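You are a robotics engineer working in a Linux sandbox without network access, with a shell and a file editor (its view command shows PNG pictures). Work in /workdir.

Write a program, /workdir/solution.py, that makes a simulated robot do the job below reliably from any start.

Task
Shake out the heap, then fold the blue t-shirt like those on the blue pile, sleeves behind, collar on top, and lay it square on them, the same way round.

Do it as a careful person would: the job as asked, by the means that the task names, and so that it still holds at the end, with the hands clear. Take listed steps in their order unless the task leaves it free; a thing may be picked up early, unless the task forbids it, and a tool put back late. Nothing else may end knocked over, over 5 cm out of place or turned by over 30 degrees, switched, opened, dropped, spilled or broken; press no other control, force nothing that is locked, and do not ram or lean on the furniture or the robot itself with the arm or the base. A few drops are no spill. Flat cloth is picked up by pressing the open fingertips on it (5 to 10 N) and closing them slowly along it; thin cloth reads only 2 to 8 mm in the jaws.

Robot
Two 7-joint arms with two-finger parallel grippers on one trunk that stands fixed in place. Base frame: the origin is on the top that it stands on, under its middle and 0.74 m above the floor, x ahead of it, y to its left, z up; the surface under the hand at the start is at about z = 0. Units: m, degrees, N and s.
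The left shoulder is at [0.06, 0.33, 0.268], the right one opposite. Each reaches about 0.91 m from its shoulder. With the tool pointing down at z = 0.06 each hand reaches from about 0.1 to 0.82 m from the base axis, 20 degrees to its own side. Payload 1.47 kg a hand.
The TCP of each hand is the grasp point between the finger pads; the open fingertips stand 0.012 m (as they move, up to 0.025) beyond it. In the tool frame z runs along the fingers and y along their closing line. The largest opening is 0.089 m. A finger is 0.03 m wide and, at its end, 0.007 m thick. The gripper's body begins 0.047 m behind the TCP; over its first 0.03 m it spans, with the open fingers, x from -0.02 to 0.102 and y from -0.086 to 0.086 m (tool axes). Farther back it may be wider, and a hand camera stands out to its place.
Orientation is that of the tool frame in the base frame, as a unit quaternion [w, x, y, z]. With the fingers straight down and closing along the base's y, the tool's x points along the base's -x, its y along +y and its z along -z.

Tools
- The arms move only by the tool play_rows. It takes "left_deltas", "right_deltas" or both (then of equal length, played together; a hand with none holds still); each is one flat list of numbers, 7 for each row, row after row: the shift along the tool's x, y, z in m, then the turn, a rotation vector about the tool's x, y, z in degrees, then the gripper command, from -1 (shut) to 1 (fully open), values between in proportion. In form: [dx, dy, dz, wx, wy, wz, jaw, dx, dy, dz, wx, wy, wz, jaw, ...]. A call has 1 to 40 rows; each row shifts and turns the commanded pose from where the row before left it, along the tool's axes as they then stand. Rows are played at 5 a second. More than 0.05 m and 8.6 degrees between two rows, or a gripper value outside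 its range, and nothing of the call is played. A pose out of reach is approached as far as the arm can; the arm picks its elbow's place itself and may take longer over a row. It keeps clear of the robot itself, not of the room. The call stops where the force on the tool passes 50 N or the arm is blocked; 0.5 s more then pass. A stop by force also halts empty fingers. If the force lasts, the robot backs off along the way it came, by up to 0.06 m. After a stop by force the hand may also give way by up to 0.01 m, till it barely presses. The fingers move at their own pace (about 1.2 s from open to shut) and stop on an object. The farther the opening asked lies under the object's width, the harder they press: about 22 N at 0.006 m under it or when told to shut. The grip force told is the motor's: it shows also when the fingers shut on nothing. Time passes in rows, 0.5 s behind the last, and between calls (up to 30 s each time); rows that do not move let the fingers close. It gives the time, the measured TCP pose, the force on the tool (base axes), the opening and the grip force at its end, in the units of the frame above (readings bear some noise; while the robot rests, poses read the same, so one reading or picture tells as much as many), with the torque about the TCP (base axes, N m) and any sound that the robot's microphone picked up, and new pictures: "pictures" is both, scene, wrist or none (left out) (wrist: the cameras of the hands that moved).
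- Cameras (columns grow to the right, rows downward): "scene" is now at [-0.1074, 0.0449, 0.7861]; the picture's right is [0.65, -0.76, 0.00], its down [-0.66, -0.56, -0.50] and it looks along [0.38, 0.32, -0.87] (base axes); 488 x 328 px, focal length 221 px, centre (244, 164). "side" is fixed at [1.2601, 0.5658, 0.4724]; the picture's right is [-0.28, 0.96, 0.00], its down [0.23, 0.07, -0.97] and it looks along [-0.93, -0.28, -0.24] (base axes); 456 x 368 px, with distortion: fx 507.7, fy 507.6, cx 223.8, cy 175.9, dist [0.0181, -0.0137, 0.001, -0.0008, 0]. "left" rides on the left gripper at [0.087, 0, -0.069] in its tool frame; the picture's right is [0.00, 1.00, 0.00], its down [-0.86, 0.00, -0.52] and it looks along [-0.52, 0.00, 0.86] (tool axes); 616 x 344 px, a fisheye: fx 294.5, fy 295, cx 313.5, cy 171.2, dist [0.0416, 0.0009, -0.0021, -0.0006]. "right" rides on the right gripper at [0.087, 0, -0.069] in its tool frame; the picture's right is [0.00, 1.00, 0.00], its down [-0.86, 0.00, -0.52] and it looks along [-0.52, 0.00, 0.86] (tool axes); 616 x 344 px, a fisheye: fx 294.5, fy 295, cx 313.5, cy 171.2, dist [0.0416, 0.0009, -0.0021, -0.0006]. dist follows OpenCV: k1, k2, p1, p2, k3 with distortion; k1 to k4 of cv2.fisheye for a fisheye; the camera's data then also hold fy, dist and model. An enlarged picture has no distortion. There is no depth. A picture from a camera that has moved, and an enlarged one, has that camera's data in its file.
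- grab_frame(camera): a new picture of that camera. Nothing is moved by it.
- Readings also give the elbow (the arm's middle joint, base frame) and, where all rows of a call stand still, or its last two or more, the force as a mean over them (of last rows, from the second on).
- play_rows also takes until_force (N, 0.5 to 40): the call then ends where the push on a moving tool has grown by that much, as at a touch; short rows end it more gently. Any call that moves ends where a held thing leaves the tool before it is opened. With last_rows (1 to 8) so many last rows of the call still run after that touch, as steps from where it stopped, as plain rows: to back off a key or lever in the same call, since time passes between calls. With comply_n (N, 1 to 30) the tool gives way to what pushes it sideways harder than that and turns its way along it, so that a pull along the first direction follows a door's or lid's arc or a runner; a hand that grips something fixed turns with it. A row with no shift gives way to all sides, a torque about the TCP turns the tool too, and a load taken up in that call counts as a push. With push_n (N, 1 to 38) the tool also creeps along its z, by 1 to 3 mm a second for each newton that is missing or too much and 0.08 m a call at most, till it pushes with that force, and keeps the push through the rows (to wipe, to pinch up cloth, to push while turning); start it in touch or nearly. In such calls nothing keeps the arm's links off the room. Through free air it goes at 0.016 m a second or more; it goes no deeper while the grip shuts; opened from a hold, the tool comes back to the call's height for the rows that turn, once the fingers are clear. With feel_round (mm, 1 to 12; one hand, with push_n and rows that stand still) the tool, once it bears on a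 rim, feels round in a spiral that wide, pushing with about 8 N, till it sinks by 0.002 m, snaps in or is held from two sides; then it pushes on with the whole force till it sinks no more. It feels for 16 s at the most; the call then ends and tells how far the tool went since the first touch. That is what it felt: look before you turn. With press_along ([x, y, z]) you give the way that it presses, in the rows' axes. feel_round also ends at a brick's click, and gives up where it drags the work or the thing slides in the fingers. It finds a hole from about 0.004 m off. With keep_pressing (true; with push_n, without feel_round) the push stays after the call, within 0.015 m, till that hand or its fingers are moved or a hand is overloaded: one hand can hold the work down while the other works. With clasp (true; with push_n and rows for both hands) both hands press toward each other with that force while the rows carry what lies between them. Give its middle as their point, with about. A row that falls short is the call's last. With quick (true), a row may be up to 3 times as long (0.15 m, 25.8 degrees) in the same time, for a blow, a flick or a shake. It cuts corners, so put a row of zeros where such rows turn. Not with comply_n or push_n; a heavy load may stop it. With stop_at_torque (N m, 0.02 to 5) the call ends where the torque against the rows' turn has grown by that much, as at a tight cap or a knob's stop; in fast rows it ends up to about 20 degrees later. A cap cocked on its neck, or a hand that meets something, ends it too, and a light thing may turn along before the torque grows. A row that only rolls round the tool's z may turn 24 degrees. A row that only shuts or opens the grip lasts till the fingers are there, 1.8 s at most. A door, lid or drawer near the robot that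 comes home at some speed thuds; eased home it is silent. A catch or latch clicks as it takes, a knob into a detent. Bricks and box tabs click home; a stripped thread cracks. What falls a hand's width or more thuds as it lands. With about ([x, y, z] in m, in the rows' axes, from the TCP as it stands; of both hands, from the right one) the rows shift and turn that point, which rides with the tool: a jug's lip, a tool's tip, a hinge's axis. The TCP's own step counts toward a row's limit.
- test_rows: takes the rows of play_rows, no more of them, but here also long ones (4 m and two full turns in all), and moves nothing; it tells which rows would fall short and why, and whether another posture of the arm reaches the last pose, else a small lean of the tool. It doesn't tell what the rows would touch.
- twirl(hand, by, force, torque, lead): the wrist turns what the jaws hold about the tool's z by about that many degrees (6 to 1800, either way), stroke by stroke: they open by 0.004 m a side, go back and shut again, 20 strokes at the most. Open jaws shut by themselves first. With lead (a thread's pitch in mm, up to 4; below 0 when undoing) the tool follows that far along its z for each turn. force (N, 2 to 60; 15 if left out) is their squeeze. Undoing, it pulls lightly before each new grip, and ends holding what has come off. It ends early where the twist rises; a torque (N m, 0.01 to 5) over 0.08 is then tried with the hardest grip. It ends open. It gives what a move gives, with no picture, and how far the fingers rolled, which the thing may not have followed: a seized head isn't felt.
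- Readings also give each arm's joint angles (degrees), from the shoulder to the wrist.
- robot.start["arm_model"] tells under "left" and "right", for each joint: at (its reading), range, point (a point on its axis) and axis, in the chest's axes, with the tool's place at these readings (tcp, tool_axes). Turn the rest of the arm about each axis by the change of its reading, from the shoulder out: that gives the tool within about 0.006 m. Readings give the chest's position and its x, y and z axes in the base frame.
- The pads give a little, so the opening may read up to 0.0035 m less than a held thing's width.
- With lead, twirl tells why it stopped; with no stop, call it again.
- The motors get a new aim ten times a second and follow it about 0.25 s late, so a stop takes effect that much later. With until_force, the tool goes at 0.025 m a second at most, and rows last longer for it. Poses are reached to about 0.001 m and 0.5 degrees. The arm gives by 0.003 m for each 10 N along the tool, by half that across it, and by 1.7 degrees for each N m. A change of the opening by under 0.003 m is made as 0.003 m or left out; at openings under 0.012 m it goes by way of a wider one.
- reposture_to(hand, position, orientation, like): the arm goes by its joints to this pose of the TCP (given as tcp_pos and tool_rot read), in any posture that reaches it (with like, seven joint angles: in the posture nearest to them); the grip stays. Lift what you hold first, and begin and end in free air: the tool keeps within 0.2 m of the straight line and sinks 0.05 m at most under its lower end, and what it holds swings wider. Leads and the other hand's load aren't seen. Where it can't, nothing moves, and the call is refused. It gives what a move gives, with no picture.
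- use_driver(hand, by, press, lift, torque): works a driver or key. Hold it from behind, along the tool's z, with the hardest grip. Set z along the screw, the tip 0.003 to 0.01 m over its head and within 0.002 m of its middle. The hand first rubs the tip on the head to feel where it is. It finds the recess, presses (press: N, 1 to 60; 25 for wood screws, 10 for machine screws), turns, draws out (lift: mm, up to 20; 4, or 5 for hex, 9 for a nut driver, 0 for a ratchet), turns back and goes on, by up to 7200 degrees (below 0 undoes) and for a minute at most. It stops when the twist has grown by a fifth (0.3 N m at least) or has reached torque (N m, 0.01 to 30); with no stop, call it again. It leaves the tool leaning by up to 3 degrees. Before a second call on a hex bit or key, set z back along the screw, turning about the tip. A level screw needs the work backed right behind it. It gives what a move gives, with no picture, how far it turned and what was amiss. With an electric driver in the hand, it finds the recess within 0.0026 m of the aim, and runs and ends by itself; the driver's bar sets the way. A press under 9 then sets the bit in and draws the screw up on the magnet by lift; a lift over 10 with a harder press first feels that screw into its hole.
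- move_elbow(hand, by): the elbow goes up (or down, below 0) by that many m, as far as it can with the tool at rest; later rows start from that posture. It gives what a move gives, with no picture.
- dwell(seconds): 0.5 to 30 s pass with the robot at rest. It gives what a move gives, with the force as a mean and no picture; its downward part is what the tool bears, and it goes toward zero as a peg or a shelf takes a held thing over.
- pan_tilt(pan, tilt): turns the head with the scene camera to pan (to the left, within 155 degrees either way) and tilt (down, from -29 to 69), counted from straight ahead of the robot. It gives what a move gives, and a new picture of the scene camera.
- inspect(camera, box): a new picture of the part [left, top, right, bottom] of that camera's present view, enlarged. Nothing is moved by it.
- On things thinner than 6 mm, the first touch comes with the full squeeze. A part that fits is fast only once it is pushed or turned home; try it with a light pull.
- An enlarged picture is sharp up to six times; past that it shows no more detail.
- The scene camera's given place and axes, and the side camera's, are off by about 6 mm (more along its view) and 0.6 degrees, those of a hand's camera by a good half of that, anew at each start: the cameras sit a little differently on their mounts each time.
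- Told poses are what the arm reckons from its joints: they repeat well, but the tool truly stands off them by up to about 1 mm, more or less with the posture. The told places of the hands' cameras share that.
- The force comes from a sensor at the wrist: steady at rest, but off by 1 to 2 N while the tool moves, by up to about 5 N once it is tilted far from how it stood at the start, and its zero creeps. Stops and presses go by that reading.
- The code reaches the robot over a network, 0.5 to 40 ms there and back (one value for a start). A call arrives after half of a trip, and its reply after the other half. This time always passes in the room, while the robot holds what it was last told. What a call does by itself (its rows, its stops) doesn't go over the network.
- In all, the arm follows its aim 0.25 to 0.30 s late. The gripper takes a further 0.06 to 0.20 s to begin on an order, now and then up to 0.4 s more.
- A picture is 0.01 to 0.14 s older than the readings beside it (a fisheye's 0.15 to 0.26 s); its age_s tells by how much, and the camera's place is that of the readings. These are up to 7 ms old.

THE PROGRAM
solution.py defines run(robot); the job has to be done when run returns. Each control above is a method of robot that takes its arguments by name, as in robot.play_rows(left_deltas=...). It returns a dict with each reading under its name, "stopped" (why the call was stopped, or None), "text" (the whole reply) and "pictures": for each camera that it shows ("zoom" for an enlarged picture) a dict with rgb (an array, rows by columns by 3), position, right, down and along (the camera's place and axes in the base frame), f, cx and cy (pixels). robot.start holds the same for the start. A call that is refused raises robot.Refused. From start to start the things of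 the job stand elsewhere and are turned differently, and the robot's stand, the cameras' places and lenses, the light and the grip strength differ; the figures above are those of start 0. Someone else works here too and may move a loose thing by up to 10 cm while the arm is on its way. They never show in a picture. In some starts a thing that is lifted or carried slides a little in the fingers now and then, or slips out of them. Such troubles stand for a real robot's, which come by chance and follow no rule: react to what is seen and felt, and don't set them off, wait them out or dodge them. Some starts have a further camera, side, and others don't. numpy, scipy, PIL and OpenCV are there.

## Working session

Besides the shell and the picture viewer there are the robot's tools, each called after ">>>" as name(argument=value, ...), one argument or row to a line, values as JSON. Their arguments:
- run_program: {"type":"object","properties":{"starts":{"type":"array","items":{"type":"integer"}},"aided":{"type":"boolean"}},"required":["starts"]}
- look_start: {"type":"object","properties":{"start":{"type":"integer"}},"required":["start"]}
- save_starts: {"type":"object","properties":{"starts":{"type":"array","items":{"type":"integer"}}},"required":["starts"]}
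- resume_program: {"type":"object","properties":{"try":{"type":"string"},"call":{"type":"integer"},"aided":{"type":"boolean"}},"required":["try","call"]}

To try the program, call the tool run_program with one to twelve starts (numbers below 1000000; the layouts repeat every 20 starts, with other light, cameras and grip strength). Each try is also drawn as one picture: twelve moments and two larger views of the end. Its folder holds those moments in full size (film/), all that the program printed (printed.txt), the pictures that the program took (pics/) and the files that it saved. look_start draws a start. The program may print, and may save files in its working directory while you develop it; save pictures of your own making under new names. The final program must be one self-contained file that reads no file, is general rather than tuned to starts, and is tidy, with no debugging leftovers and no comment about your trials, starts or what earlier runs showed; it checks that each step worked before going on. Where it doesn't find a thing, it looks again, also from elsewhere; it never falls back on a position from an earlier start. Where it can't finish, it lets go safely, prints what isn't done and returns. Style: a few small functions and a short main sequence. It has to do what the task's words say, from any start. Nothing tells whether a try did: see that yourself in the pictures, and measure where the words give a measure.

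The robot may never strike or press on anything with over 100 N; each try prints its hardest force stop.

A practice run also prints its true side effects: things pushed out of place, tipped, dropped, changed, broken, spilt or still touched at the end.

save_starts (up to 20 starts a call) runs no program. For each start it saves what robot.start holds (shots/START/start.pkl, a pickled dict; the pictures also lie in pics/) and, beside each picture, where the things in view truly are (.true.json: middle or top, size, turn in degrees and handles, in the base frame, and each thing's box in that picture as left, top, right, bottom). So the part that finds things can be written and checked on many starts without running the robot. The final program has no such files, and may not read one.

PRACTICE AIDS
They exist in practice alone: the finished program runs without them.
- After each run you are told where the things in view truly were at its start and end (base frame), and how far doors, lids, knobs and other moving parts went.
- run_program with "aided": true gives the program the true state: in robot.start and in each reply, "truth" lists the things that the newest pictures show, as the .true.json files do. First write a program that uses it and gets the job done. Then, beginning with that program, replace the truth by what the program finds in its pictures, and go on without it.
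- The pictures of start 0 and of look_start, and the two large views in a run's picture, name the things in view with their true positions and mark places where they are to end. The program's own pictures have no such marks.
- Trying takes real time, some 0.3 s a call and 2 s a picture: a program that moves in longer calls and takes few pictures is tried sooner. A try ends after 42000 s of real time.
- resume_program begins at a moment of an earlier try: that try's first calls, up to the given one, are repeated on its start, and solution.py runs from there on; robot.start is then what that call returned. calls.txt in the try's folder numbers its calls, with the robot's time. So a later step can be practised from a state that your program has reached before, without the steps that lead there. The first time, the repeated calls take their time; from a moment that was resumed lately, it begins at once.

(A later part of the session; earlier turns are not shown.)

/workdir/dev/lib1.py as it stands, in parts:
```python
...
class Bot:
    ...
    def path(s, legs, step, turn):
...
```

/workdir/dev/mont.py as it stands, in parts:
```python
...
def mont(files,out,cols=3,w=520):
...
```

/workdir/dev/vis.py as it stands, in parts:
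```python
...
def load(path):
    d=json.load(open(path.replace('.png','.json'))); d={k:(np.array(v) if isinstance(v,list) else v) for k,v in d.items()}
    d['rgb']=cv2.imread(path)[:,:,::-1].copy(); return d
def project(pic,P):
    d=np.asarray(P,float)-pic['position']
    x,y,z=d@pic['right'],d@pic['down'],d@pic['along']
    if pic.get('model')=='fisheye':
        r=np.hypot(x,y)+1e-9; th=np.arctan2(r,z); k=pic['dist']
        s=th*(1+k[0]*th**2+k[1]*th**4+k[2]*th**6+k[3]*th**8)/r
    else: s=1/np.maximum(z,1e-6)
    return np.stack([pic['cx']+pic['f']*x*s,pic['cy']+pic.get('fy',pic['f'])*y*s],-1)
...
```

>>> run_program(
  starts=[0,1,10,12,20,21,30,32,2,3,7,5],
  aided=true,
)

```text
start 0: the program ran to its end; ended at 59 s after 28 calls; force stops 0; side effects: staff tee is still touched; picture: runs/007_start0/film.png
truly, at the start (base frame, m): blue t-shirt middle [0.341, 0.198, 0.044], its own corners (two of the hem, then the upper outer ends) [[0.248, 0.19, 0.004], [0.352, 0.216, 0.002], [0.261, 0.073, 0.012], [0.273, 0.257, 0.001]], the middle of its top edge [0.451, 0.166, 0.005], 12% lying open; folded blue t-shirt middle [0.369, 0.521, 0.029], turned 89.0 degrees; folded blue t-shirt middle [0.364, 0.53, 0.009], turned 87.0 degrees
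truly, at the end (base frame, m): blue t-shirt middle [0.315, 0.027, 0.235], its own corners (two of the hem, then the upper outer ends) [[0.317, 0.316, 0.002], [0.313, -0.135, 0.002], [0.286, -0.293, 0.375], [0.314, 0.267, 0.382]], the middle of its top edge [0.312, -0.018, 0.229], 14% lying open; folded blue t-shirt middle [0.369, 0.521, 0.029], turned 89.0 degrees

start 1: the program ran to its end; ended at 61 s after 28 calls; force stops 0; side effects: staff tee is still touched; picture: runs/007_start1/film.png
truly, at the start (base frame, m): blue t-shirt middle [0.342, 0.198, 0.044], its own corners (two of the hem, then the upper outer ends) [[0.248, 0.19, 0.004], [0.352, 0.216, 0.002], [0.261, 0.073, 0.012], [0.273, 0.257, 0.001]], the middle of its top edge [0.451, 0.166, 0.005], 12% lying open; folded blue t-shirt middle [0.371, 0.526, 0.029], turned 97.0 degrees; folded blue t-shirt middle [0.366, 0.526, 0.009], turned 95.0 degrees
truly, at the end (base frame, m): blue t-shirt middle [0.311, 0.011, 0.268], its own corners (two of the hem, then the upper outer ends) [[0.437, 0.262, 0.02], [0.272, -0.158, 0.002], [0.275, -0.3, 0.37], [0.311, 0.26, 0.383]], the middle of its top edge [0.287, -0.027, 0.243], 18% lying open; folded blue t-shirt middle [0.371, 0.526, 0.029], turned 97.0 degrees

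start 10: the program ran to its end; ended at 62 s after 28 calls; force stops 0; side effects: staff tee is still touched; picture: runs/007_start10/film.png
truly, at the start (base frame, m): blue t-shirt middle [0.342, 0.198, 0.044], its own corners (two of the hem, then the upper outer ends) [[0.248, 0.19, 0.004], [0.352, 0.216, 0.002], [0.261, 0.073, 0.012], [0.273, 0.257, 0.001]], the middle of its top edge [0.451, 0.166, 0.005], 12% lying open; folded blue t-shirt middle [0.353, 0.53, 0.029], turned 92.0 degrees; folded blue t-shirt middle [0.346, 0.537, 0.009], turned 89.0 degrees
truly, at the end (base frame, m): blue t-shirt middle [0.315, 0.032, 0.284], its own corners (two of the hem, then the upper outer ends) [[0.38, 0.322, 0.04], [0.309, -0.121, 0.005], [0.277, -0.302, 0.389], [0.312, 0.255, 0.413]], the middle of its top edge [0.272, -0.027, 0.279], 16% lying open

start 12: the program ran to its end; ended at 68 s after 36 calls; force stops 0; side effects: none; picture: runs/007_start12/film.png
truly, at the start (base frame, m): blue t-shirt middle [0.341, 0.198, 0.044], its own corners (two of the hem, then the upper outer ends) [[0.248, 0.19, 0.004], [0.352, 0.216, 0.002], [0.261, 0.073, 0.012], [0.273, 0.257, 0.001]], the middle of its top edge [0.451, 0.166, 0.005], 12% lying open; folded blue t-shirt middle [0.376, 0.542, 0.029], turned 92.0 degrees; folded blue t-shirt middle [0.37, 0.549, 0.009], turned 89.0 degrees
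truly, at the end (base frame, m): blue t-shirt middle [0.444, 0.009, -0.011], its own corners (two of the hem, then the upper outer ends) [[0.291, 0.349, 0.002], [0.64, 0.162, -0.067], [0.639, -0.179, -0.176], [0.181, -0.071, 0.012]], the middle of its top edge [0.5, -0.059, 0.002], 53% lying open; green shorts middle [0.395, -0.564, 0.04], its own corners (two of the hem, then the upper outer ends) [[0.338, -0.381, 0.031], [0.323, -0.398, 0.042], [0.243, -0.512, 0.033], [0.243, -0.501, 0.043]], the middle of its top edge [0.235, -0.692, 0.049], 33% lying open; folded green shorts middle [0.373, -0.549, 0.024], turned 91.0 degrees; folded green shorts middle [0.391, -0.534, 0.008], turned 89.0 degrees

start 20: the program ran to its end; ended at 74 s after 37 calls; force stops 0; side effects: none; picture: runs/007_start20/film.png
truly, at the start (base frame, m): blue t-shirt middle [0.342, 0.198, 0.044], its own corners (two of the hem, then the upper outer ends) [[0.248, 0.19, 0.004], [0.352, 0.216, 0.002], [0.261, 0.073, 0.012], [0.273, 0.257, 0.001]], the middle of its top edge [0.451, 0.166, 0.005], 12% lying open; folded blue t-shirt middle [0.37, 0.521, 0.029], turned 89.0 degrees; folded blue t-shirt middle [0.364, 0.53, 0.009], turned 87.0 degrees
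truly, at the end (base frame, m): blue t-shirt middle [0.521, 0.027, -0.014], its own corners (two of the hem, then the upper outer ends) [[0.442, 0.356, 0.011], [0.631, 0.293, -0.161], [0.631, -0.189, -0.171], [0.5, -0.079, 0.028]], the middle of its top edge [0.499, -0.067, 0.004], 32% lying open; green shorts middle [0.395, -0.564, 0.04], its own corners (two of the hem, then the upper outer ends) [[0.338, -0.381, 0.031], [0.323, -0.398, 0.042], [0.242, -0.512, 0.033], [0.243, -0.501, 0.043]], the middle of its top edge [0.234, -0.692, 0.049], 33% lying open; folded green shorts middle [0.373, -0.549, 0.024], turned 91.0 degrees; folded green shorts middle [0.391, -0.535, 0.008], turned 89.0 degrees

start 21: the program ran to its end; ended at 71 s after 36 calls; force stops 0; side effects: none; picture: runs/007_start21/film.png
truly, at the start (base frame, m): blue t-shirt middle [0.341, 0.198, 0.044], its own corners (two of the hem, then the upper outer ends) [[0.248, 0.19, 0.004], [0.352, 0.216, 0.002], [0.261, 0.073, 0.012], [0.273, 0.257, 0.001]], the middle of its top edge [0.451, 0.166, 0.005], 12% lying open; folded blue t-shirt middle [0.371, 0.526, 0.029], turned 97.0 degrees; folded blue t-shirt middle [0.366, 0.526, 0.009], turned 95.0 degrees
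truly, at the end (base frame, m): blue t-shirt middle [0.475, -0.101, -0.023], its own corners (two of the hem, then the upper outer ends) [[0.283, 0.254, 0.007], [0.661, 0.203, -0.101], [0.634, -0.313, -0.211], [0.292, -0.197, 0.006]], the middle of its top edge [0.481, -0.329, 0.002], 56% lying open; green shorts middle [0.395, -0.564, 0.04], its own corners (two of the hem, then the upper outer ends) [[0.338, -0.381, 0.031], [0.323, -0.398, 0.042], [0.243, -0.512, 0.033], [0.243, -0.501, 0.043]], the middle of its top edge [0.235, -0.692, 0.049], 33% lying open; folded green shorts middle [0.373, -0.549, 0.024], turned 91.0 degrees; folded green shorts middle [0.391, -0.534, 0.008], turned 89.0 degrees

start 30: the program ran to its end; ended at 71 s after 37 calls; force stops 0; side effects: none; picture: runs/007_start30/film.png
truly, at the start (base frame, m): blue t-shirt middle [0.342, 0.198, 0.044], its own corners (two of the hem, then the upper outer ends) [[0.248, 0.19, 0.004], [0.352, 0.216, 0.002], [0.261, 0.073, 0.012], [0.273, 0.257, 0.001]], the middle of its top edge [0.451, 0.166, 0.005], 12% lying open; folded blue t-shirt middle [0.353, 0.53, 0.029], turned 92.0 degrees; folded blue t-shirt middle [0.346, 0.537, 0.009], turned 89.0 degrees
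truly, at the end (base frame, m): blue t-shirt middle [0.526, -0.084, -0.037], its own corners (two of the hem, then the upper outer ends) [[0.421, 0.275, 0.002], [0.609, 0.234, -0.172], [0.643, -0.287, -0.245], [0.401, -0.228, 0.03]], the middle of its top edge [0.491, -0.366, 0.003], 38% lying open; green shorts middle [0.395, -0.564, 0.04], its own corners (two of the hem, then the upper outer ends) [[0.338, -0.381, 0.031], [0.323, -0.398, 0.042], [0.242, -0.512, 0.033], [0.243, -0.501, 0.043]], the middle of its top edge [0.234, -0.692, 0.049], 33% lying open; folded green shorts middle [0.373, -0.549, 0.024], turned 91.0 degrees; folded green shorts middle [0.391, -0.535, 0.008], turned 89.0 degrees

start 32: the program ran to its end; ended at 69 s after 37 calls; force stops 0; side effects: none; picture: runs/007_start32/film.png
truly, at the start (base frame, m): blue t-shirt middle [0.342, 0.198, 0.044], its own corners (two of the hem, then the upper outer ends) [[0.248, 0.19, 0.004], [0.352, 0.216, 0.002], [0.261, 0.073, 0.012], [0.273, 0.257, 0.001]], the middle of its top edge [0.451, 0.166, 0.005], 12% lying open; folded blue t-shirt middle [0.376, 0.542, 0.029], turned 92.0 degrees; folded blue t-shirt middle [0.37, 0.548, 0.009], turned 89.0 degrees
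truly, at the end (base frame, m): blue t-shirt middle [0.522, 0.065, 0.013], its own corners (two of the hem, then the upper outer ends) [[0.334, 0.327, 0.003], [0.547, 0.235, 0.002], [0.572, -0.293, 0.007], [0.599, 0.24, 0.014]], the middle of its top edge [0.447, -0.033, 0.006], 41% lying open; green shorts middle [0.395, -0.564, 0.04], its own corners (two of the hem, then the upper outer ends) [[0.338, -0.381, 0.031], [0.323, -0.398, 0.042], [0.242, -0.512, 0.033], [0.243, -0.501, 0.043]], the middle of its top edge [0.234, -0.692, 0.049], 33% lying open; folded green shorts middle [0.373, -0.549, 0.024], turned 91.0 degrees; folded green shorts middle [0.391, -0.535, 0.008], turned 89.0 degrees

start 2: the program ran to its end; ended at 112 s after 54 calls; force stops 0; side effects: staff tee is still touched; picture: runs/007_start2/film.png
truly, at the start (base frame, m): blue t-shirt middle [0.358, 0.177, 0.054], its own corners (two of the hem, then the upper outer ends) [[0.44, 0.138, 0.002], [0.415, 0.156, 0.002], [0.446, 0.225, 0.026], [0.435, 0.218, 0.001]], the middle of its top edge [0.328, 0.187, 0.087], 10% lying open; folded blue t-shirt middle [0.353, 0.535, 0.029], turned 89.0 degrees; folded blue t-shirt middle [0.348, 0.545, 0.009], turned 86.0 degrees
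truly, at the end (base frame, m): blue t-shirt middle [0.304, 0.029, 0.227], its own corners (two of the hem, then the upper outer ends) [[0.255, -0.134, 0.002], [0.27, 0.291, 0.002], [0.312, 0.262, 0.361], [0.27, -0.315, 0.365]], the middle of its top edge [0.312, -0.017, 0.188], 16% lying open; folded blue t-shirt middle [0.353, 0.535, 0.029], turned 89.0 degrees

start 3: the program ran to its end; ended at 108 s after 55 calls; force stops 0; side effects: none; picture: runs/007_start3/film.png
truly, at the start (base frame, m): blue t-shirt middle [0.358, 0.152, 0.044], its own corners (two of the hem, then the upper outer ends) [[0.452, 0.16, 0.003], [0.348, 0.134, 0.002], [0.439, 0.278, 0.012], [0.427, 0.093, 0.001]], the middle of its top edge [0.249, 0.184, 0.005], 12% lying open; folded blue t-shirt middle [0.351, 0.543, 0.029], turned 92.0 degrees; folded blue t-shirt middle [0.345, 0.549, 0.009], turned 90.0 degrees
truly, at the end (base frame, m): blue t-shirt middle [0.416, 0.044, 0.009], its own corners (two of the hem, then the upper outer ends) [[0.596, -0.264, -0.05], [0.253, -0.296, 0.002], [0.463, 0.122, 0.001], [0.561, 0.278, 0.003]], the middle of its top edge [0.313, 0.281, 0.005], 62% lying open; green shorts middle [0.395, -0.564, 0.04], its own corners (two of the hem, then the upper outer ends) [[0.338, -0.381, 0.031], [0.323, -0.398, 0.042], [0.242, -0.512, 0.033], [0.243, -0.501, 0.043]], the middle of its top edge [0.234, -0.692, 0.049], 33% lying open; folded green shorts middle [0.373, -0.549, 0.024], turned 91.0 degrees; folded green shorts middle [0.391, -0.535, 0.008], turned 89.0 degrees

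start 7: the program ran to its end; ended at 89 s after 46 calls; force stops 0; side effects: none; picture: runs/007_start7/film.png
truly, at the start (base frame, m): blue t-shirt middle [0.342, 0.173, 0.054], its own corners (two of the hem, then the upper outer ends) [[0.26, 0.212, 0.002], [0.285, 0.195, 0.002], [0.254, 0.125, 0.026], [0.265, 0.132, 0.001]], the middle of its top edge [0.372, 0.164, 0.087], 10% lying open; folded blue t-shirt middle [0.361, 0.526, 0.029], turned 92.0 degrees; folded blue t-shirt middle [0.354, 0.533, 0.009], turned 89.0 degrees
truly, at the end (base frame, m): blue t-shirt middle [0.438, 0.055, -0.014], its own corners (two of the hem, then the upper outer ends) [[0.28, 0.372, 0.02], [0.572, 0.134, 0.014], [0.626, -0.059, -0.217], [0.181, -0.017, 0.007]], the middle of its top edge [0.506, -0.173, 0.002], 53% lying open; green shorts middle [0.395, -0.564, 0.04], its own corners (two of the hem, then the upper outer ends) [[0.338, -0.384, 0.029], [0.323, -0.399, 0.042], [0.242, -0.512, 0.034], [0.243, -0.501, 0.043]], the middle of its top edge [0.234, -0.692, 0.049], 32% lying open; folded green shorts middle [0.373, -0.549, 0.024], turned 91.0 degrees; folded green shorts middle [0.391, -0.535, 0.008], turned 89.0 degrees

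start 5: the program ran to its end; ended at 83 s after 42 calls; force stops 0; side effects: none; picture: runs/007_start5/film.png
truly, at the start (base frame, m): blue t-shirt middle [0.358, 0.153, 0.044], its own corners (two of the hem, then the upper outer ends) [[0.452, 0.16, 0.003], [0.348, 0.134, 0.002], [0.439, 0.278, 0.012], [0.427, 0.093, 0.001]], the middle of its top edge [0.249, 0.184, 0.005], 12% lying open; folded blue t-shirt middle [0.371, 0.505, 0.029], turned 90.0 degrees; folded blue t-shirt middle [0.365, 0.514, 0.009], turned 88.0 degrees
truly, at the end (base frame, m): blue t-shirt middle [0.46, 0.096, -0.015], its own corners (two of the hem, then the upper outer ends) [[0.276, -0.23, 0.01], [0.614, -0.189, -0.074], [0.652, 0.274, -0.173], [0.321, 0.191, 0.012]], the middle of its top edge [0.479, 0.276, 0.002], 57% lying open; green shorts middle [0.395, -0.564, 0.04], its own corners (two of the hem, then the upper outer ends) [[0.338, -0.381, 0.031], [0.323, -0.398, 0.042], [0.243, -0.512, 0.033], [0.243, -0.501, 0.043]], the middle of its top edge [0.235, -0.692, 0.049], 33% lying open; folded green shorts middle [0.373, -0.549, 0.024], turned 91.0 degrees; folded green shorts middle [0.391, -0.534, 0.008], turned 89.0 degrees
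```

```bash
cd /workdir; for s in 0 1 10 32 2 3; do echo == $s; grep -v "^    \(left\|right\)" runs/007_start$s/log.txt | cut -c1-220 | tail -14; done
```

```text
== 0
   snap 5 flap own [[0.556, 0.385, 0.088], [0.311, 0.086, 0.015], [0.577, -0.355, 0.075], [0.326, 0.131, 0.001]] neck [0.356, -0.214, 0.002] open 0.51 top 0.111
   slow: rows 8 took 3.4
   snap 6 released own [[0.552, 0.365, 0.002], [0.313, 0.085, 0.017], [0.576, -0.355, 0.075], [0.326, 0.131, 0.001]] neck [0.356, -0.214, 0.002] open 0.52 top 0.11
third [0.29, 0.143] [0.882, -0.471]
   slow: rows 2 took 3.4
[pinched] t=48.7 wall=1019 
   stopped: stopped in row 11 (left hand): the force on the tool changed by as much as was asked; the commanded pose now lies on the
[taut] t=54.1 wall=1202 
span 0.648
   snap 7 spread own [[0.435, 0.299, 0.283], [0.449, -0.179, 0.25], [0.413, -0.285, 0.704], [0.429, 0.271, 0.728]] neck [0.408, -0.019, 0.577] open 0.13 top 0.747
flap 0.448 -0.088
   stopped: stopped in row 5 (right hand): the arm was blocked (upper arm on something outside); the commanded pose is now the measu
ABORT stopped in row 5 (right hand): the arm was blocked (upper arm on something outside); the commanded pose is now the measured one
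[abort] t=59.2 wall=1349 
== 1
   snap 5 flap own [[0.566, 0.355, 0.093], [0.35, 0.022, 0.006], [0.565, -0.353, 0.085], [0.324, 0.092, 0.001]] neck [0.358, -0.247, 0.002] open 0.51 top 0.124
   slow: rows 8 took 3.7
   snap 6 released own [[0.525, 0.279, 0.013], [0.351, 0.022, 0.006], [0.566, -0.352, 0.085], [0.324, 0.092, 0.001]] neck [0.358, -0.247, 0.002] open 0.51 top 0.123
third [0.297, 0.117] [0.75, -0.661]
   slow: rows 2 took 5.8
[pinched] t=51.1 wall=1229 
   stopped: stopped in row 9 (left hand): the force on the tool changed by as much as was asked; the commanded pose now lies on the 
[taut] t=56.0 wall=1379 
span 0.633
   snap 7 spread own [[0.439, 0.233, 0.284], [0.426, -0.249, 0.297], [0.402, -0.289, 0.697], [0.42, 0.263, 0.734]] neck [0.409, -0.039, 0.576] open 0.13 top 0.756
flap 0.424 0.12
   stopped: stopped in row 4 (right hand): the arm was blocked (upper arm on something outside); the commanded pose is now the measu
ABORT stopped in row 4 (right hand): the arm was blocked (upper arm on something outside); the commanded pose is now the measured one
[abort] t=60.7 wall=1508 
== 10
   slow: rows 7 took 4.1
   snap 6 released own [[0.669, 0.318, -0.079], [0.353, 0.085, 0.01], [0.567, -0.356, 0.083], [0.358, 0.106, 0.001]] neck [0.357, -0.234, 0.002] open 0.5 top 0.113
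third [0.314, 0.142] [0.789, -0.614]
   slow: rows 2 took 3.2
[pinched] t=50.0 wall=1127 
   short left 0.006 [0.4, 0.285, 0.72] head pan, tilt: [0.0, 50.0]
   stopped: stopped in row 11 (right hand): the force on the tool changed by as much as was asked; the commanded pose now lies on th
[taut] t=55.7 wall=1321 
span 0.641
   snap 7 spread own [[0.428, 0.285, 0.292], [0.447, -0.182, 0.259], [0.405, -0.29, 0.695], [0.427, 0.256, 0.719]] neck [0.413, -0.041, 0.572] open 0.12 top 0.747
flap 0.436 -0.144
   stopped: stopped in row 5 (right hand): the arm was blocked (upper arm on something outside); the commanded pose is now the measu
ABORT stopped in row 5 (right hand): the arm was blocked (upper arm on something outside); the commanded pose is now the measured one
[abort] t=61.5 wall=1483 
== 32
   stopped: stopped in row 8 (left hand): the force on the tool changed by as much as was asked; the commanded pose now lies on the 
[taut] t=53.7 wall=1222 
span 0.615
   snap 7 spread own [[0.437, 0.271, 0.452], [0.45, 0.235, 0.668], [0.414, -0.265, 0.7], [0.421, 0.244, 0.735]] neck [0.429, -0.03, 0.565] open 0.14 top 0.749
flap 0.344 0.24
   slow: rows 8 took 3.1
[flung] t=61.4 wall=1452 
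   snap 8 flung own [[0.274, 0.327, 0.003], [0.493, 0.239, 0.003], [0.51, -0.288, 0.039], [0.54, 0.245, 0.041]] neck [0.394, -0.034, 0.006] open 0.37 top 0.075
   snap 9 laid own [[0.334, 0.327, 0.003], [0.548, 0.237, 0.001], [0.575, -0.287, 0.005], [0.605, 0.244, 0.012]] neck [0.447, -0.033, 0.006] open 0.39 top 0.055
[free] t=66.7 wall=1548 
   snap 10 free own [[0.334, 0.327, 0.003], [0.547, 0.235, 0.002], [0.572, -0.293, 0.007], [0.599, 0.24, 0.014]] neck [0.447, -0.033, 0.006] open 0.41 top 0.053
   snap 11 free own [[0.334, 0.327, 0.003], [0.547, 0.235, 0.002], [0.572, -0.293, 0.007], [0.599, 0.24, 0.014]] neck [0.447, -0.033, 0.006] open 0.41 top 0.053
   snap 12 above own [[0.334, 0.327, 0.003], [0.547, 0.235, 0.002], [0.572, -0.293, 0.007], [0.599, 0.24, 0.014]] neck [0.447, -0.033, 0.006] open 0.41 top 0.053
[end] t=68.8 wall=1551 
== 2
   snap 13 flap own [[0.34, 0.085, 0.014], [0.583, 0.359, 0.065], [0.359, 0.117, 0.001], [0.561, -0.382, 0.089]] neck [0.336, -0.228, 0.002] open 0.52 top 0.104
   slow: rows 8 took 3.5
   snap 14 released own [[0.34, 0.084, 0.014], [0.524, 0.275, 0.018], [0.359, 0.117, 0.001], [0.561, -0.382, 0.089]] neck [0.337, -0.229, 0.002] open 0.52 top 0.103
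third [0.299, 0.136] [0.864, -0.504]
   slow: rows 2 took 2.8
[pinched] t=101.4 wall=2321 
   stopped: stopped in row 10 (left hand): the force on the tool changed by as much as was asked; the commanded pose now lies on the
[taut] t=106.7 wall=2489 
span 0.642
   snap 15 spread own [[0.438, -0.149, 0.265], [0.439, 0.294, 0.314], [0.427, 0.263, 0.723], [0.402, -0.303, 0.688]] neck [0.43, -0.018, 0.552] open 0.11 top 0.746
flap 0.436 -0.088
   stopped: stopped in row 5 (right hand): the arm was blocked (upper arm on something outside); the commanded pose is now the measu
ABORT stopped in row 5 (right hand): the arm was blocked (upper arm on something outside); the commanded pose is now the measured one
[abort] t=111.8 wall=2631 
== 3
   stopped: stopped in row 6 (right hand): the force on the tool changed by as much as was asked; the commanded pose now lies on the
[taut] t=94.6 wall=1915 
span 0.599
   snap 13 spread own [[0.418, -0.265, 0.717], [0.428, -0.302, 0.285], [0.434, 0.127, 0.081], [0.415, 0.266, 0.69]] neck [0.413, 0.306, 0.378] open 0.1 top 0.743
flap 0.616 0.088
[flung] t=100.3 wall=1975 
   snap 14 flung own [[0.524, -0.273, 0.047], [0.253, -0.296, 0.002], [0.463, 0.122, 0.001], [0.506, 0.292, 0.038]] neck [0.313, 0.281, 0.005] open 0.54 top 0.069
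   snap 15 laid own [[0.59, -0.275, 0.011], [0.253, -0.296, 0.002], [0.463, 0.122, 0.001], [0.573, 0.291, 0.005]] neck [0.313, 0.281, 0.005] open 0.61 top 0.055
   slow: rows 1 took 1.8
[free] t=105.9 wall=2026 
   snap 16 free own [[0.596, -0.264, -0.05], [0.253, -0.296, 0.002], [0.463, 0.122, 0.001], [0.561, 0.278, 0.003]] neck [0.313, 0.281, 0.005] open 0.62 top 0.055
   snap 17 free own [[0.596, -0.264, -0.05], [0.253, -0.296, 0.002], [0.463, 0.122, 0.001], [0.561, 0.278, 0.003]] neck [0.313, 0.281, 0.005] open 0.62 top 0.055
   snap 18 above own [[0.596, -0.264, -0.05], [0.253, -0.296, 0.002], [0.463, 0.122, 0.001], [0.561, 0.278, 0.003]] neck [0.313, 0.281, 0.005] open 0.62 top 0.055
[end] t=107.8 wall=2030 
```

```bash
cd /workdir; cat dev/sheet.py; ls runs/007_start32 runs/007_start21
```

```text
import sys,glob,pickle,cv2,os,re,numpy as np
sys.path.insert(0,'/workdir/dev'); from mont import mont; from vis import project
def draw(f,marks=True):
    d=pickle.load(open(f,'rb')); pic=d['pic']; im=pic['rgb'][:,:,::-1].copy()
    t=d['truth'].get('blue t-shirt')
    if t and marks:
        for P,c in zip(t['own_corners']+[t['neck']],[(0,0,255),(0,128,255),(0,255,0),(255,255,0),(255,0,255)]):
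            u=project(pic,np.array(P)); 
            if np.all(np.abs(u)<5000): cv2.circle(im,(int(u[0]),int(u[1])),4,c,1)
    cv2.putText(im,re.search(r'start(\d+)',f).group(1)+' '+os.path.basename(f)[1:-4],(3,16),0,0.6,(0,255,255),2)
    return im
if __name__=='__main__':
    cols,w=int(sys.argv[1]),int(sys.argv[2]); mont([draw(f) for f in sys.argv[3:]],'/workdir/v/m.png',cols,w)
runs/007_start21:
calls.txt
film
film.png
log.txt
pics
printed.txt
s001_heap.pkl
s002_hang.pkl
s003_tip.pkl
s004_spread.pkl
s005_flap.pkl
s006_released.pkl
s007_spread.pkl
s008_over.pkl
s009_dragged.pkl
s010_free.pkl
s011_free.pkl
s012_above.pkl
solution.py

runs/007_start32:
calls.txt
film
film.png
log.txt
pics
printed.txt
s001_heap.pkl
s002_hang.pkl
s003_tip.pkl
s004_spread.pkl
s005_flap.pkl
s006_released.pkl
s007_spread.pkl
s008_flung.pkl
s009_laid.pkl
s010_free.pkl
s011_free.pkl
s012_above.pkl
solution.py
```

```bash
cd /workdir; python dev/sheet.py 4 480 runs/007_start0/s00{4,5,6,7}*.pkl runs/007_start21/s0{07,08,09,10,11,12}*.pkl runs/007_start30/s0{09,10}*.pkl runs/007_start12/s0{07,09,10}*.pkl runs/007_start20/s010*.pkl
```

```text
(no output)
```

View /workdir/v/m.png

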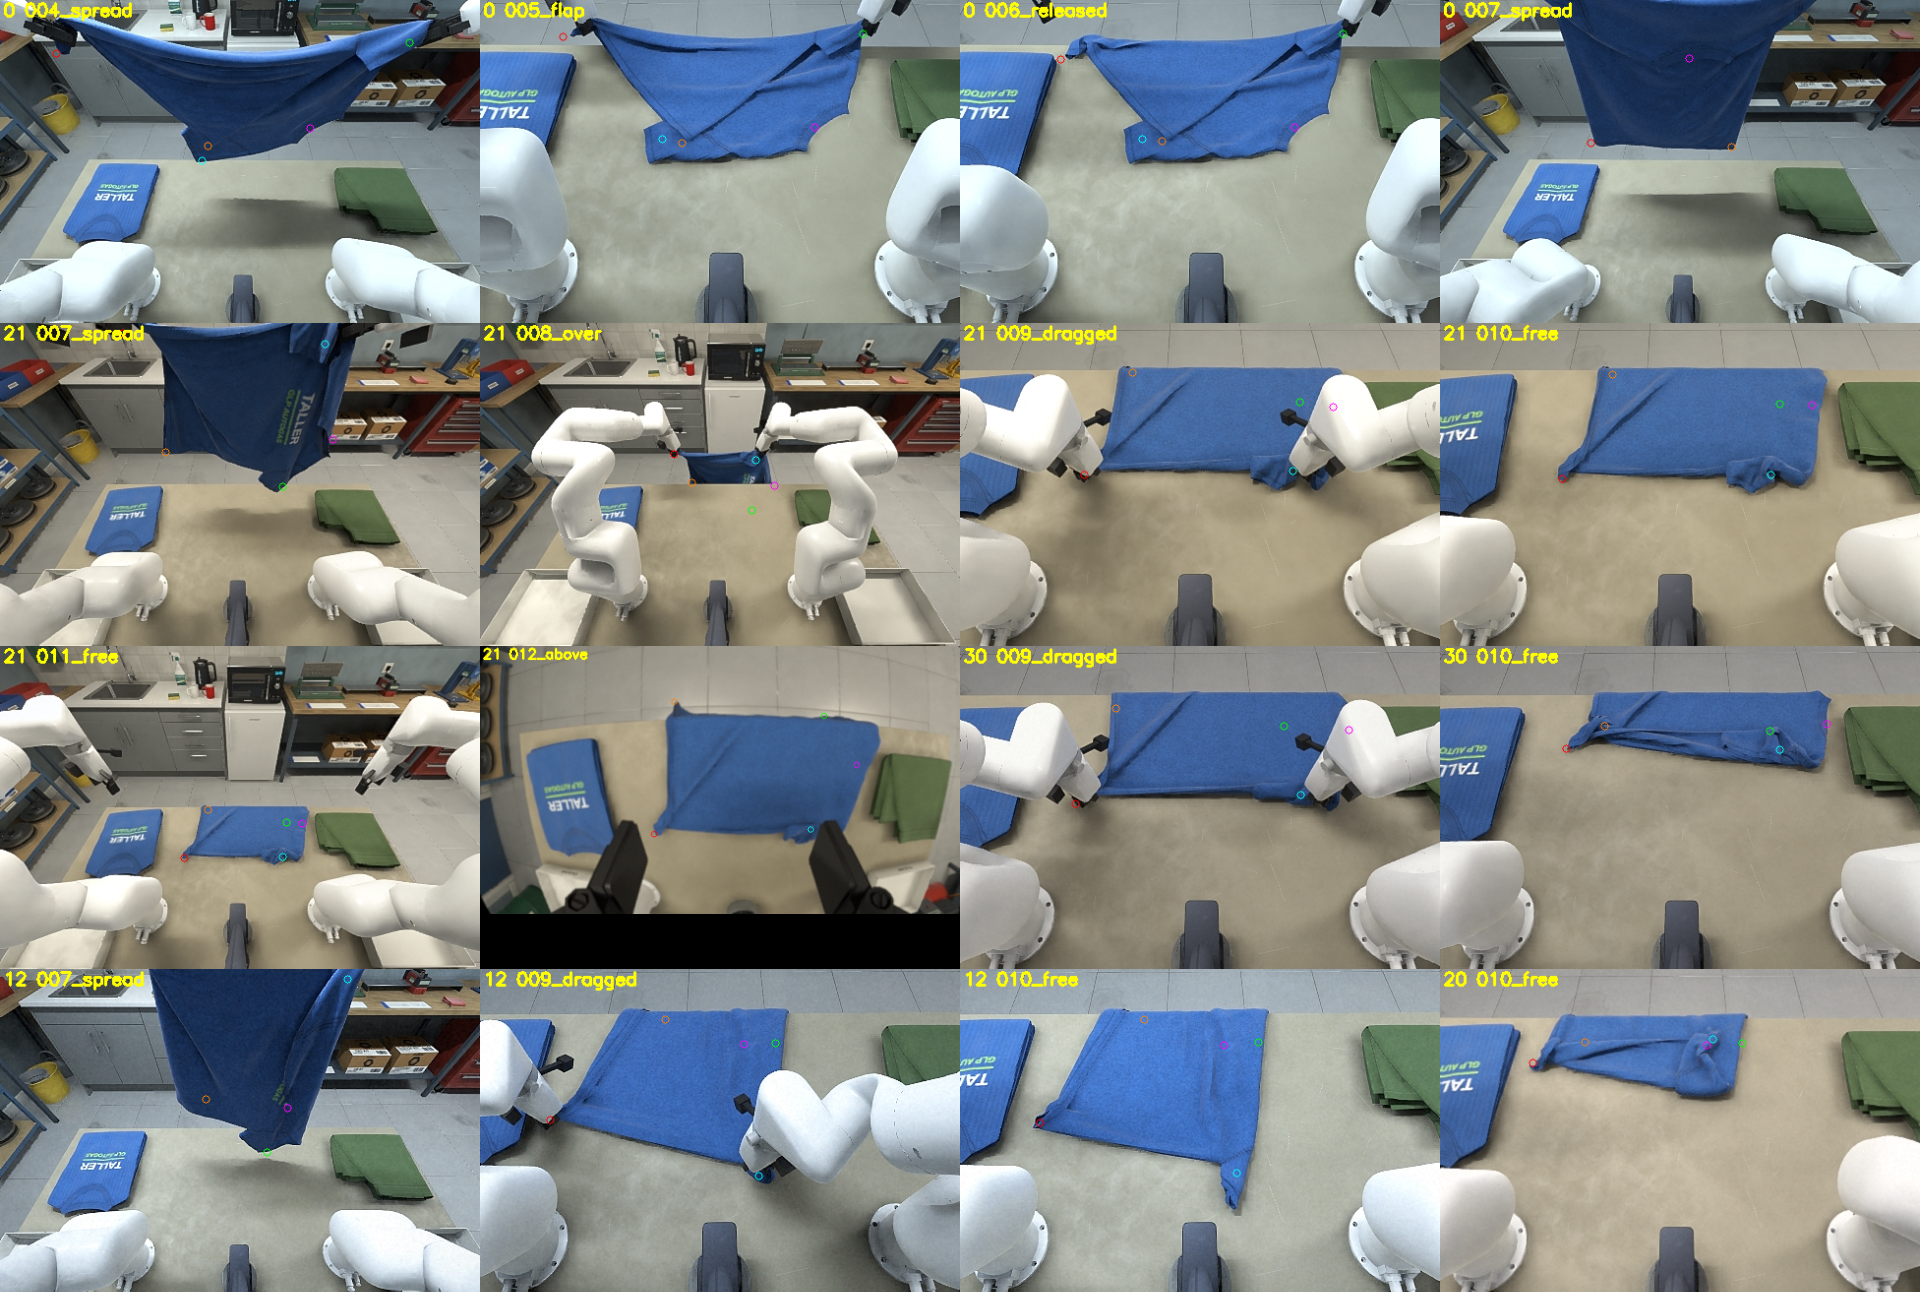

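```bash
cd /workdir; cat dev/vis.py dev/mont.py; cat > dev/orth.py <<'E'
import sys,pickle,cv2,re,os,numpy as np
sys.path.insert(0,'/workdir/dev'); from mont import mont; from vis import project
def orth(f,z=0.003,res=0.001,x=(0.0,0.7),y=(-0.45,0.72),marks=True):
    d=pickle.load(open(f,'rb')); pic=d['pic']
    GX,GY=np.meshgrid(np.arange(x[1],x[0],-res),np.arange(y[1],y[0],-res),indexing='ij')
    uv=project(pic,np.stack([GX,GY,np.full_like(GX,z)],-1)).astype(np.float32)-0.5
    im=cv2.remap(np.ascontiguousarray(pic['rgb'][:,:,::-1]),uv[...,0],uv[...,1],cv2.INTER_CUBIC)
    px=lambda X,Y:(int((y[1]-Y)/res),int((x[1]-X)/res))
    for X in np.arange(0,0.71,0.1):
        for Y in np.arange(-0.7,0.71,0.1):
            cv2.drawMarker(im,px(X,Y),(0,0,0) if abs(Y)>1e-6 else (0,0,255),cv2.MARKER_CROSS,7,1)
    t=d['truth'].get('blue t-shirt')
    if t and marks:
        for P,c in zip(t['own_corners']+[t['neck']],[(0,0,255),(0,128,255),(0,255,0),(255,255,0),(255,0,255)]): cv2.circle(im,px(*P[:2]),5,c,1)
    cv2.putText(im,re.search(r'(\d+_start\d+)',f).group(1)+' '+os.path.basename(f)[1:-4],(3,20),0,0.7,(0,255,255),2)
    return im
if __name__=='__main__':
    cols,w=int(sys.argv[1]),int(sys.argv[2]); mont([orth(f) for f in sys.argv[3:]],'/workdir/v/m.png',cols,w)
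E
python dev/orth.py 2 1000 runs/007_start21/s010*.pkl runs/007_start12/s010*.pkl runs/007_start0/s005*.pkl runs/007_start5/s*free.pkl runs/007_start3/s016*.pkl
```

```text
import numpy as np, cv2, json
def load(path):
    d=json.load(open(path.replace('.png','.json'))); d={k:(np.array(v) if isinstance(v,list) else v) for k,v in d.items()}
    d['rgb']=cv2.imread(path)[:,:,::-1].copy(); return d
def project(pic,P):
    d=np.asarray(P,float)-pic['position']
    x,y,z=d@pic['right'],d@pic['down'],d@pic['along']
    if pic.get('model')=='fisheye':
        r=np.hypot(x,y)+1e-9; th=np.arctan2(r,z); k=pic['dist']
        s=th*(1+k[0]*th**2+k[1]*th**4+k[2]*th**6+k[3]*th**8)/r
    else: s=1/np.maximum(z,1e-6)
    return np.stack([pic['cx']+pic['f']*x*s,pic['cy']+pic.get('fy',pic['f'])*y*s],-1)
def ortho(pic,z=0.0,x0=-0.2,x1=0.75,y0=-0.85,y1=0.85,res=0.002):
    xs=np.arange(x1,x0,-res); ys=np.arange(y1,y0,-res)
    X,Y=np.meshgrid(xs,ys,indexing='ij'); uv=project(pic,np.stack([X,Y,np.full_like(X,z)],-1)).astype(np.float32)
    im=cv2.remap(pic['rgb'],uv[...,0]-.5,uv[...,1]-.5,cv2.INTER_LINEAR)[:,:,::-1].copy()
    for x in np.arange(np.ceil(x0*10)/10,x1,0.1):
        r=int((x1-x)/res); im[r,::6]=(0,255,255); cv2.putText(im,f'{x:.1f}',(2,r),0,0.4,(0,255,255))
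    for y in np.arange(np.ceil(y0*10)/10,y1,0.1):
        c=int((y1-y)/res); im[::6,c]=(0,255,255); cv2.putText(im,f'{y:.1f}',(c,12),0,0.4,(0,255,255))
    return im
import sys,cv2,numpy as np,os
def mont(files,out,cols=3,w=520):
    ims=[]
    for f in files:
        im=cv2.imread(f) if isinstance(f,str) else f
        s=w/im.shape[1]; im=cv2.resize(im,None,fx=s,fy=s,interpolation=cv2.INTER_AREA if s<1 else cv2.INTER_CUBIC)
        if isinstance(f,str): cv2.putText(im,os.path.basename(f)[:-4],(3,14),0,0.5,(0,255,255),1)
        ims.append(im)
    rows=[]
    for i in range(0,len(ims),cols):
        r=ims[i:i+cols]; H=max(a.shape[0] for a in r)
        row=np.zeros((H,w*cols,3),np.uint8)
        for k,a in enumerate(r): row[:a.shape[0],k*w:k*w+a.shape[1]]=a[:,:w]
        rows.append(row)
    cv2.imwrite(out,np.vstack(rows))
if __name__=='__main__':
    mont(sys.argv[3:],'/workdir/v/m.png',int(sys.argv[1]),int(sys.argv[2]))
```

View /workdir/v/m.png

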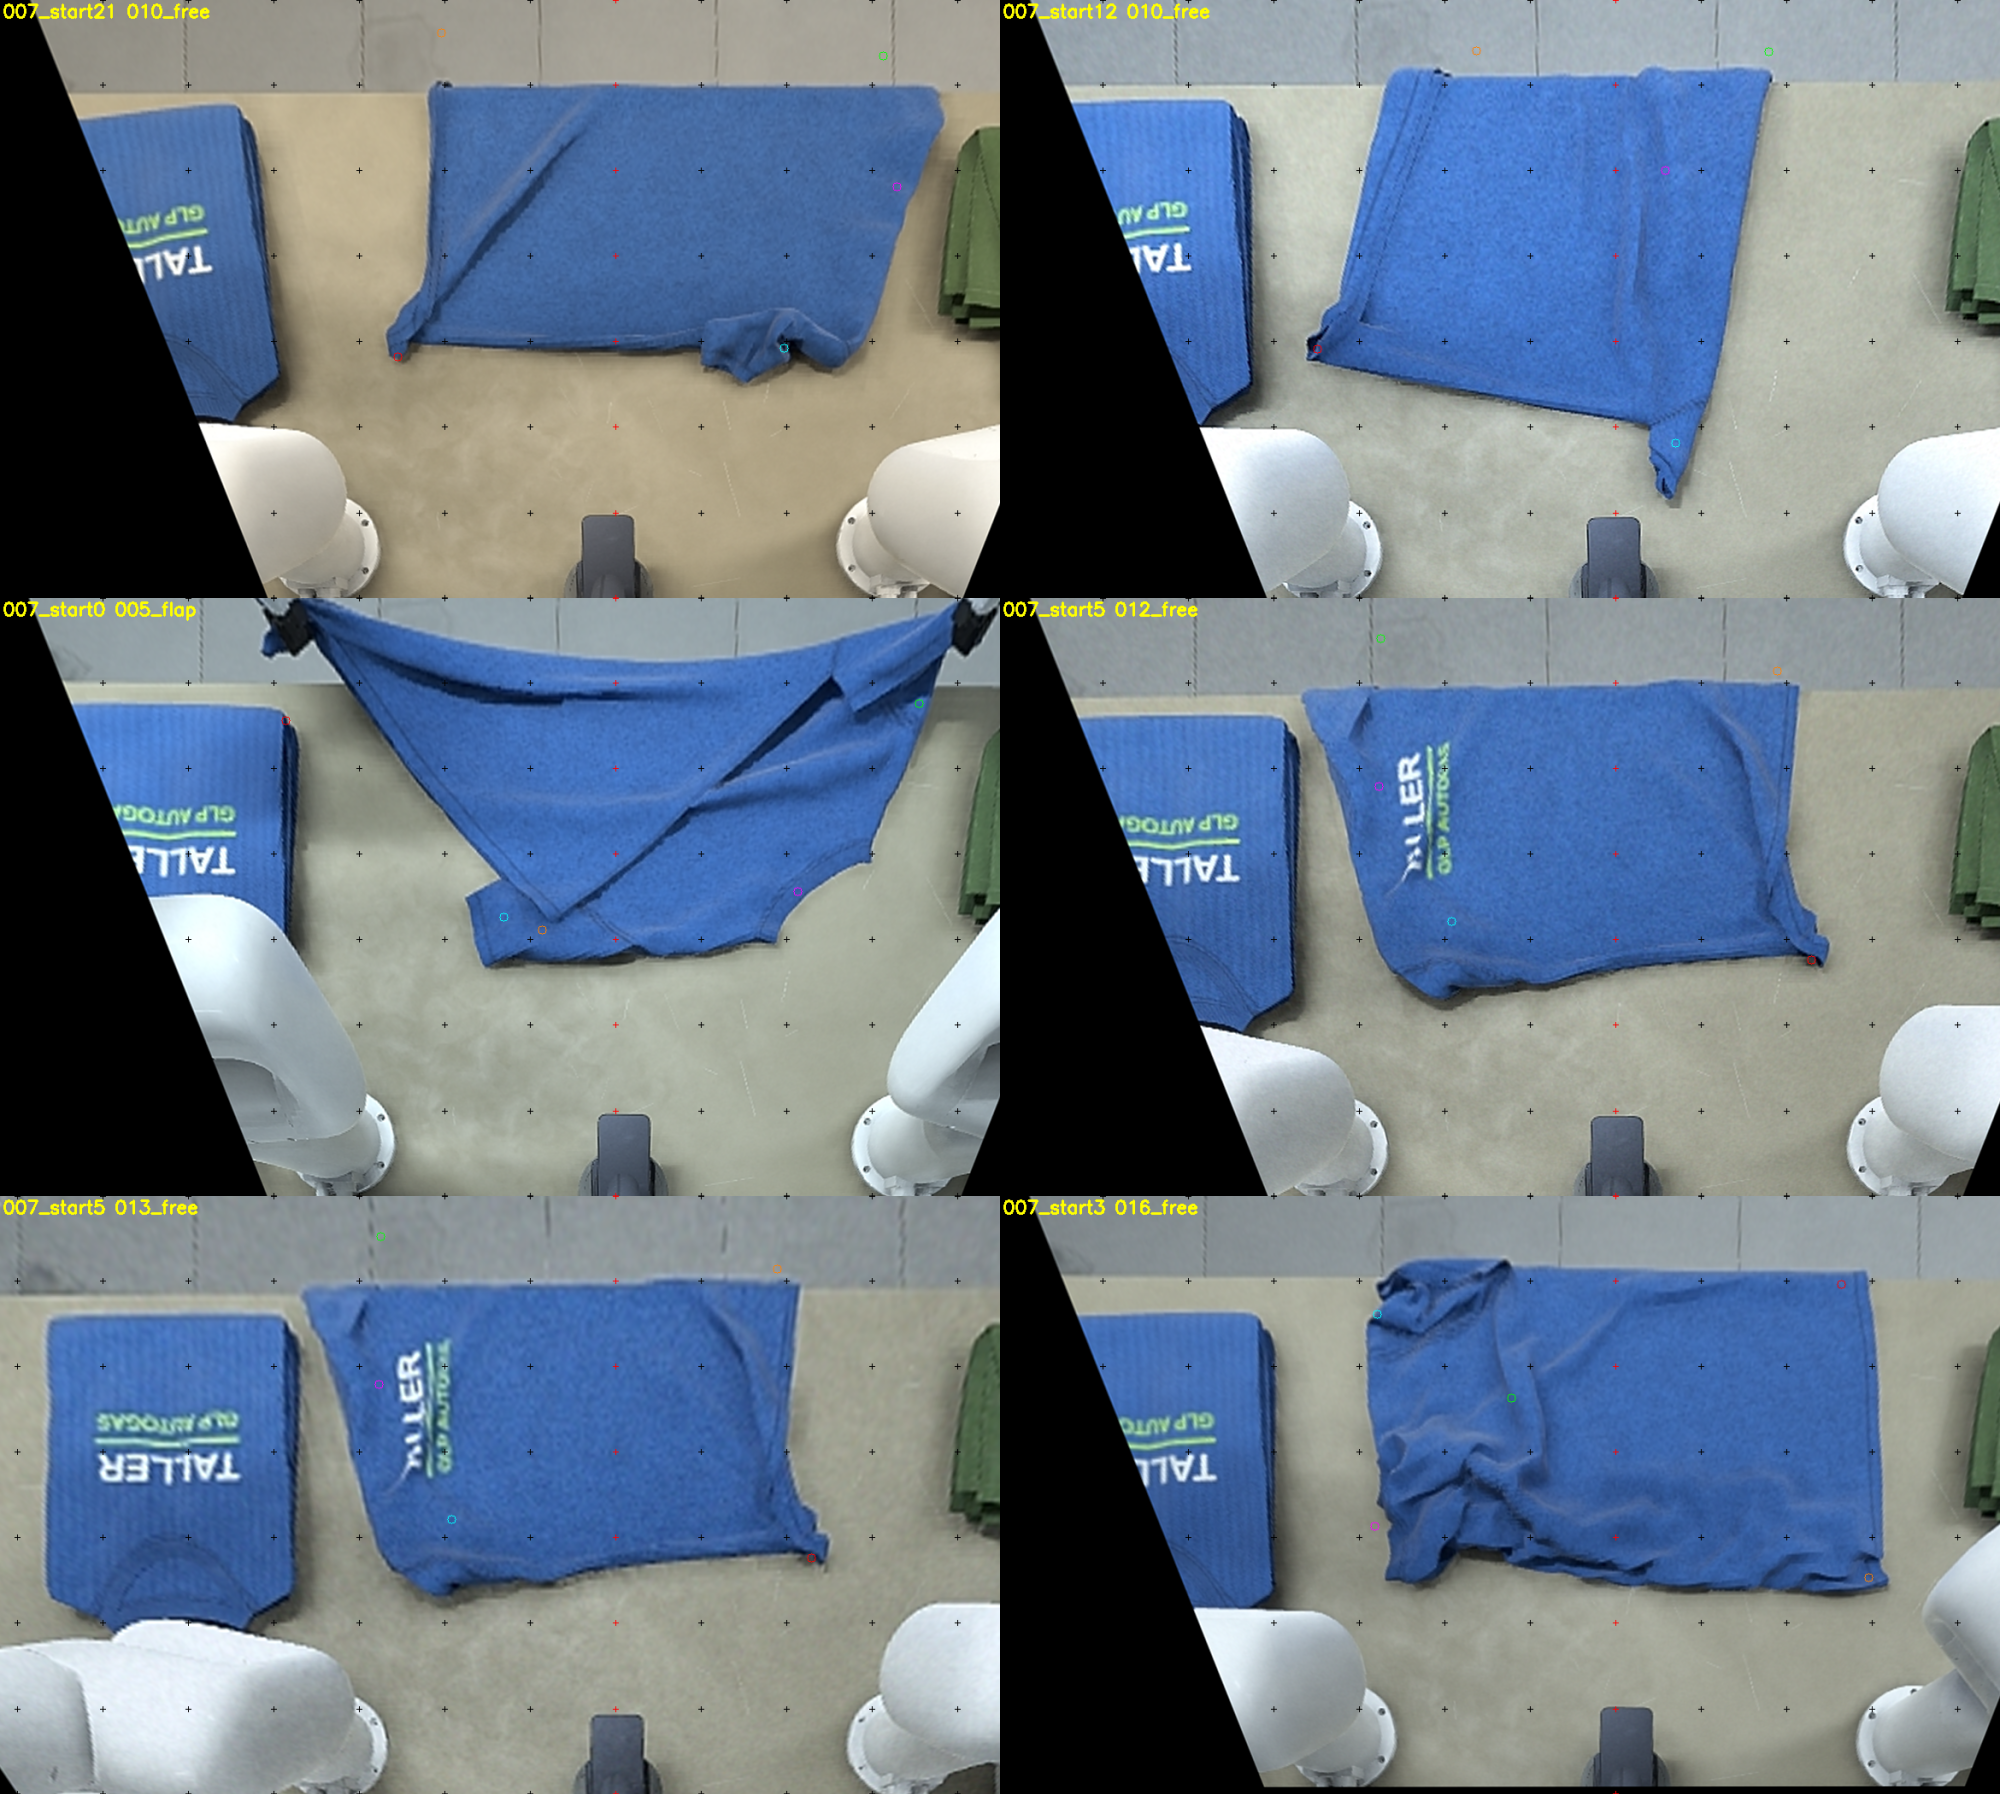

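```bash
cd /workdir; for s in 0 1 10 2; do tail -2 runs/007_start$s/log.txt; done; tail -8 runs/007_start0/calls.txt | cut -c1-200; for s in 1 10 2; do tail -5 runs/007_start$s/calls.txt | cut -c1-120; done; cat dev/kin.py; grep -h "pinched" -A2 runs/007_start*/log.txt | grep -o "w=[0-9.]*" | sort | uniq -c | awk '{printf "%s:%s ",$2,$1}'
```

```text
    left p=[0.285, 0.3014, 0.3995] w=0.0064 F=[0.0, -0.4, -1.7] q=[14, -66, -12, 141, 5, 84, -38] 
    right p=[0.2831, -0.2994, 0.4015] w=0.0048 F=[0.2, 0.7, -0.3] q=[-21, -62, 1, 139, 25, 92, -62]
    left p=[0.2832, 0.2944, 0.392] w=0.0059 F=[-0.6, -0.3, 0.1] q=[10, -66, -9, 142, 7, 83, -39] 
    right p=[0.2841, -0.2949, 0.3902] w=0.0068 F=[0.4, 0.6, -0.5] q=[-18, -64, 2, 141, 24, 90, -60]
    left p=[0.2812, 0.3013, 0.4314] w=0.0073 F=[-9.0, 2.7, 13.6] q=[9, -66, -10, 137, 8, 84, -40] 
    right p=[0.284, -0.298, 0.4151] w=0.0067 F=[-1.2, 0.6, -0.9] q=[-21, -62, 1, 137, 25, 92, -61]
    left p=[0.2835, 0.2967, 0.3863] w=0.0064 F=[0.5, -1.3, -1.2] q=[-9, -64, -2, 142, 17, 87, -53] 
    right p=[0.2834, -0.2958, 0.3875] w=0.0052 F=[0.1, 1.0, -0.3] q=[-18, -64, 2, 141, 23, 90, -59]
21 45.3 s play_rows
22 48.7 s play_rows
23 51.5 s play_rows
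24 54.1 s play_rows
25 54.9 s play_rows
26 54.9 s grab_frame
27 57.5 s play_rows
28 59.2 s play_rows
24 56.0 s play_rows
25 56.7 s play_rows
26 56.7 s grab_frame
27 59.3 s play_rows
28 60.7 s play_rows
24 55.7 s play_rows
25 56.6 s play_rows
26 56.6 s grab_frame
27 60.0 s play_rows
28 61.5 s play_rows
50 106.7 s play_rows
51 107.5 s play_rows
52 107.5 s grab_frame
53 110.1 s play_rows
54 111.8 s play_rows
import numpy as np, pickle
from scipy.spatial.transform import Rotation as Rot
from scipy.optimize import least_squares
S=pickle.load(open('/workdir/shots/0/start.pkl','rb'))
def fk(h,q,full=False):
    m=S['arm_model'][h]; R=np.eye(3); t=np.zeros(3); pts=[]; axs=[]
    for p,a,d in zip(np.array(m['point']),np.array(m['axis']),np.radians(np.array(q)-m['at'])):
        pts.append(R@p+t+[0,0,0.268]); axs.append(R@a)
        Q=Rot.from_rotvec(a/np.linalg.norm(a)*d).as_matrix()
        t=t+R@(p-Q@p); R=R@Q
    P=R@m['tcp']+t+[0,0,0.268]; T=R@np.array(m['tool_axes']).T
    return (P,T,np.array(pts),np.array(axs)) if full else (P,T)
if __name__=='__main__':
    np.set_printoptions(precision=4,suppress=True)
    for h in ('left','right'):
        P,T,pts,axs=fk(h,np.zeros(7),True); print(h,P,'\n',T,'\n',pts,'\n',axs)
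    print(fk('left',[-43.9, -58.7, 53.9, 144.5, 44.1, 82.9, 164.3],True))
    print(fk('right',[67.6, -73.3, -41.5, 99.4, -57.8, 131.4, -173.1],True))
w=0.0019:2 w=0.0024:1 w=0.0031:1 w=0.0032:1 w=0.0034:2 w=0.0036:4 w=0.0039:1 w=0.004:1 w=0.0041:5 w=0.0043:1 w=0.0044:5 w=0.0048:9 w=0.0049:4 w=0.0052:5 w=0.0053:2 w=0.0055:2 w=0.006:4 w=0.0064:3 w=0.0065:2 w=0.0067:4 w=0.0068:5 w=0.0069:2 w=0.0072:2 w=0.0073:2 w=0.0076:2 w=0.0077:1 w=0.0079:1 w=0.0152:1 w=0.0348:1 w=0.0887:2 w=0.0888:9 w=0.0889:1 
```

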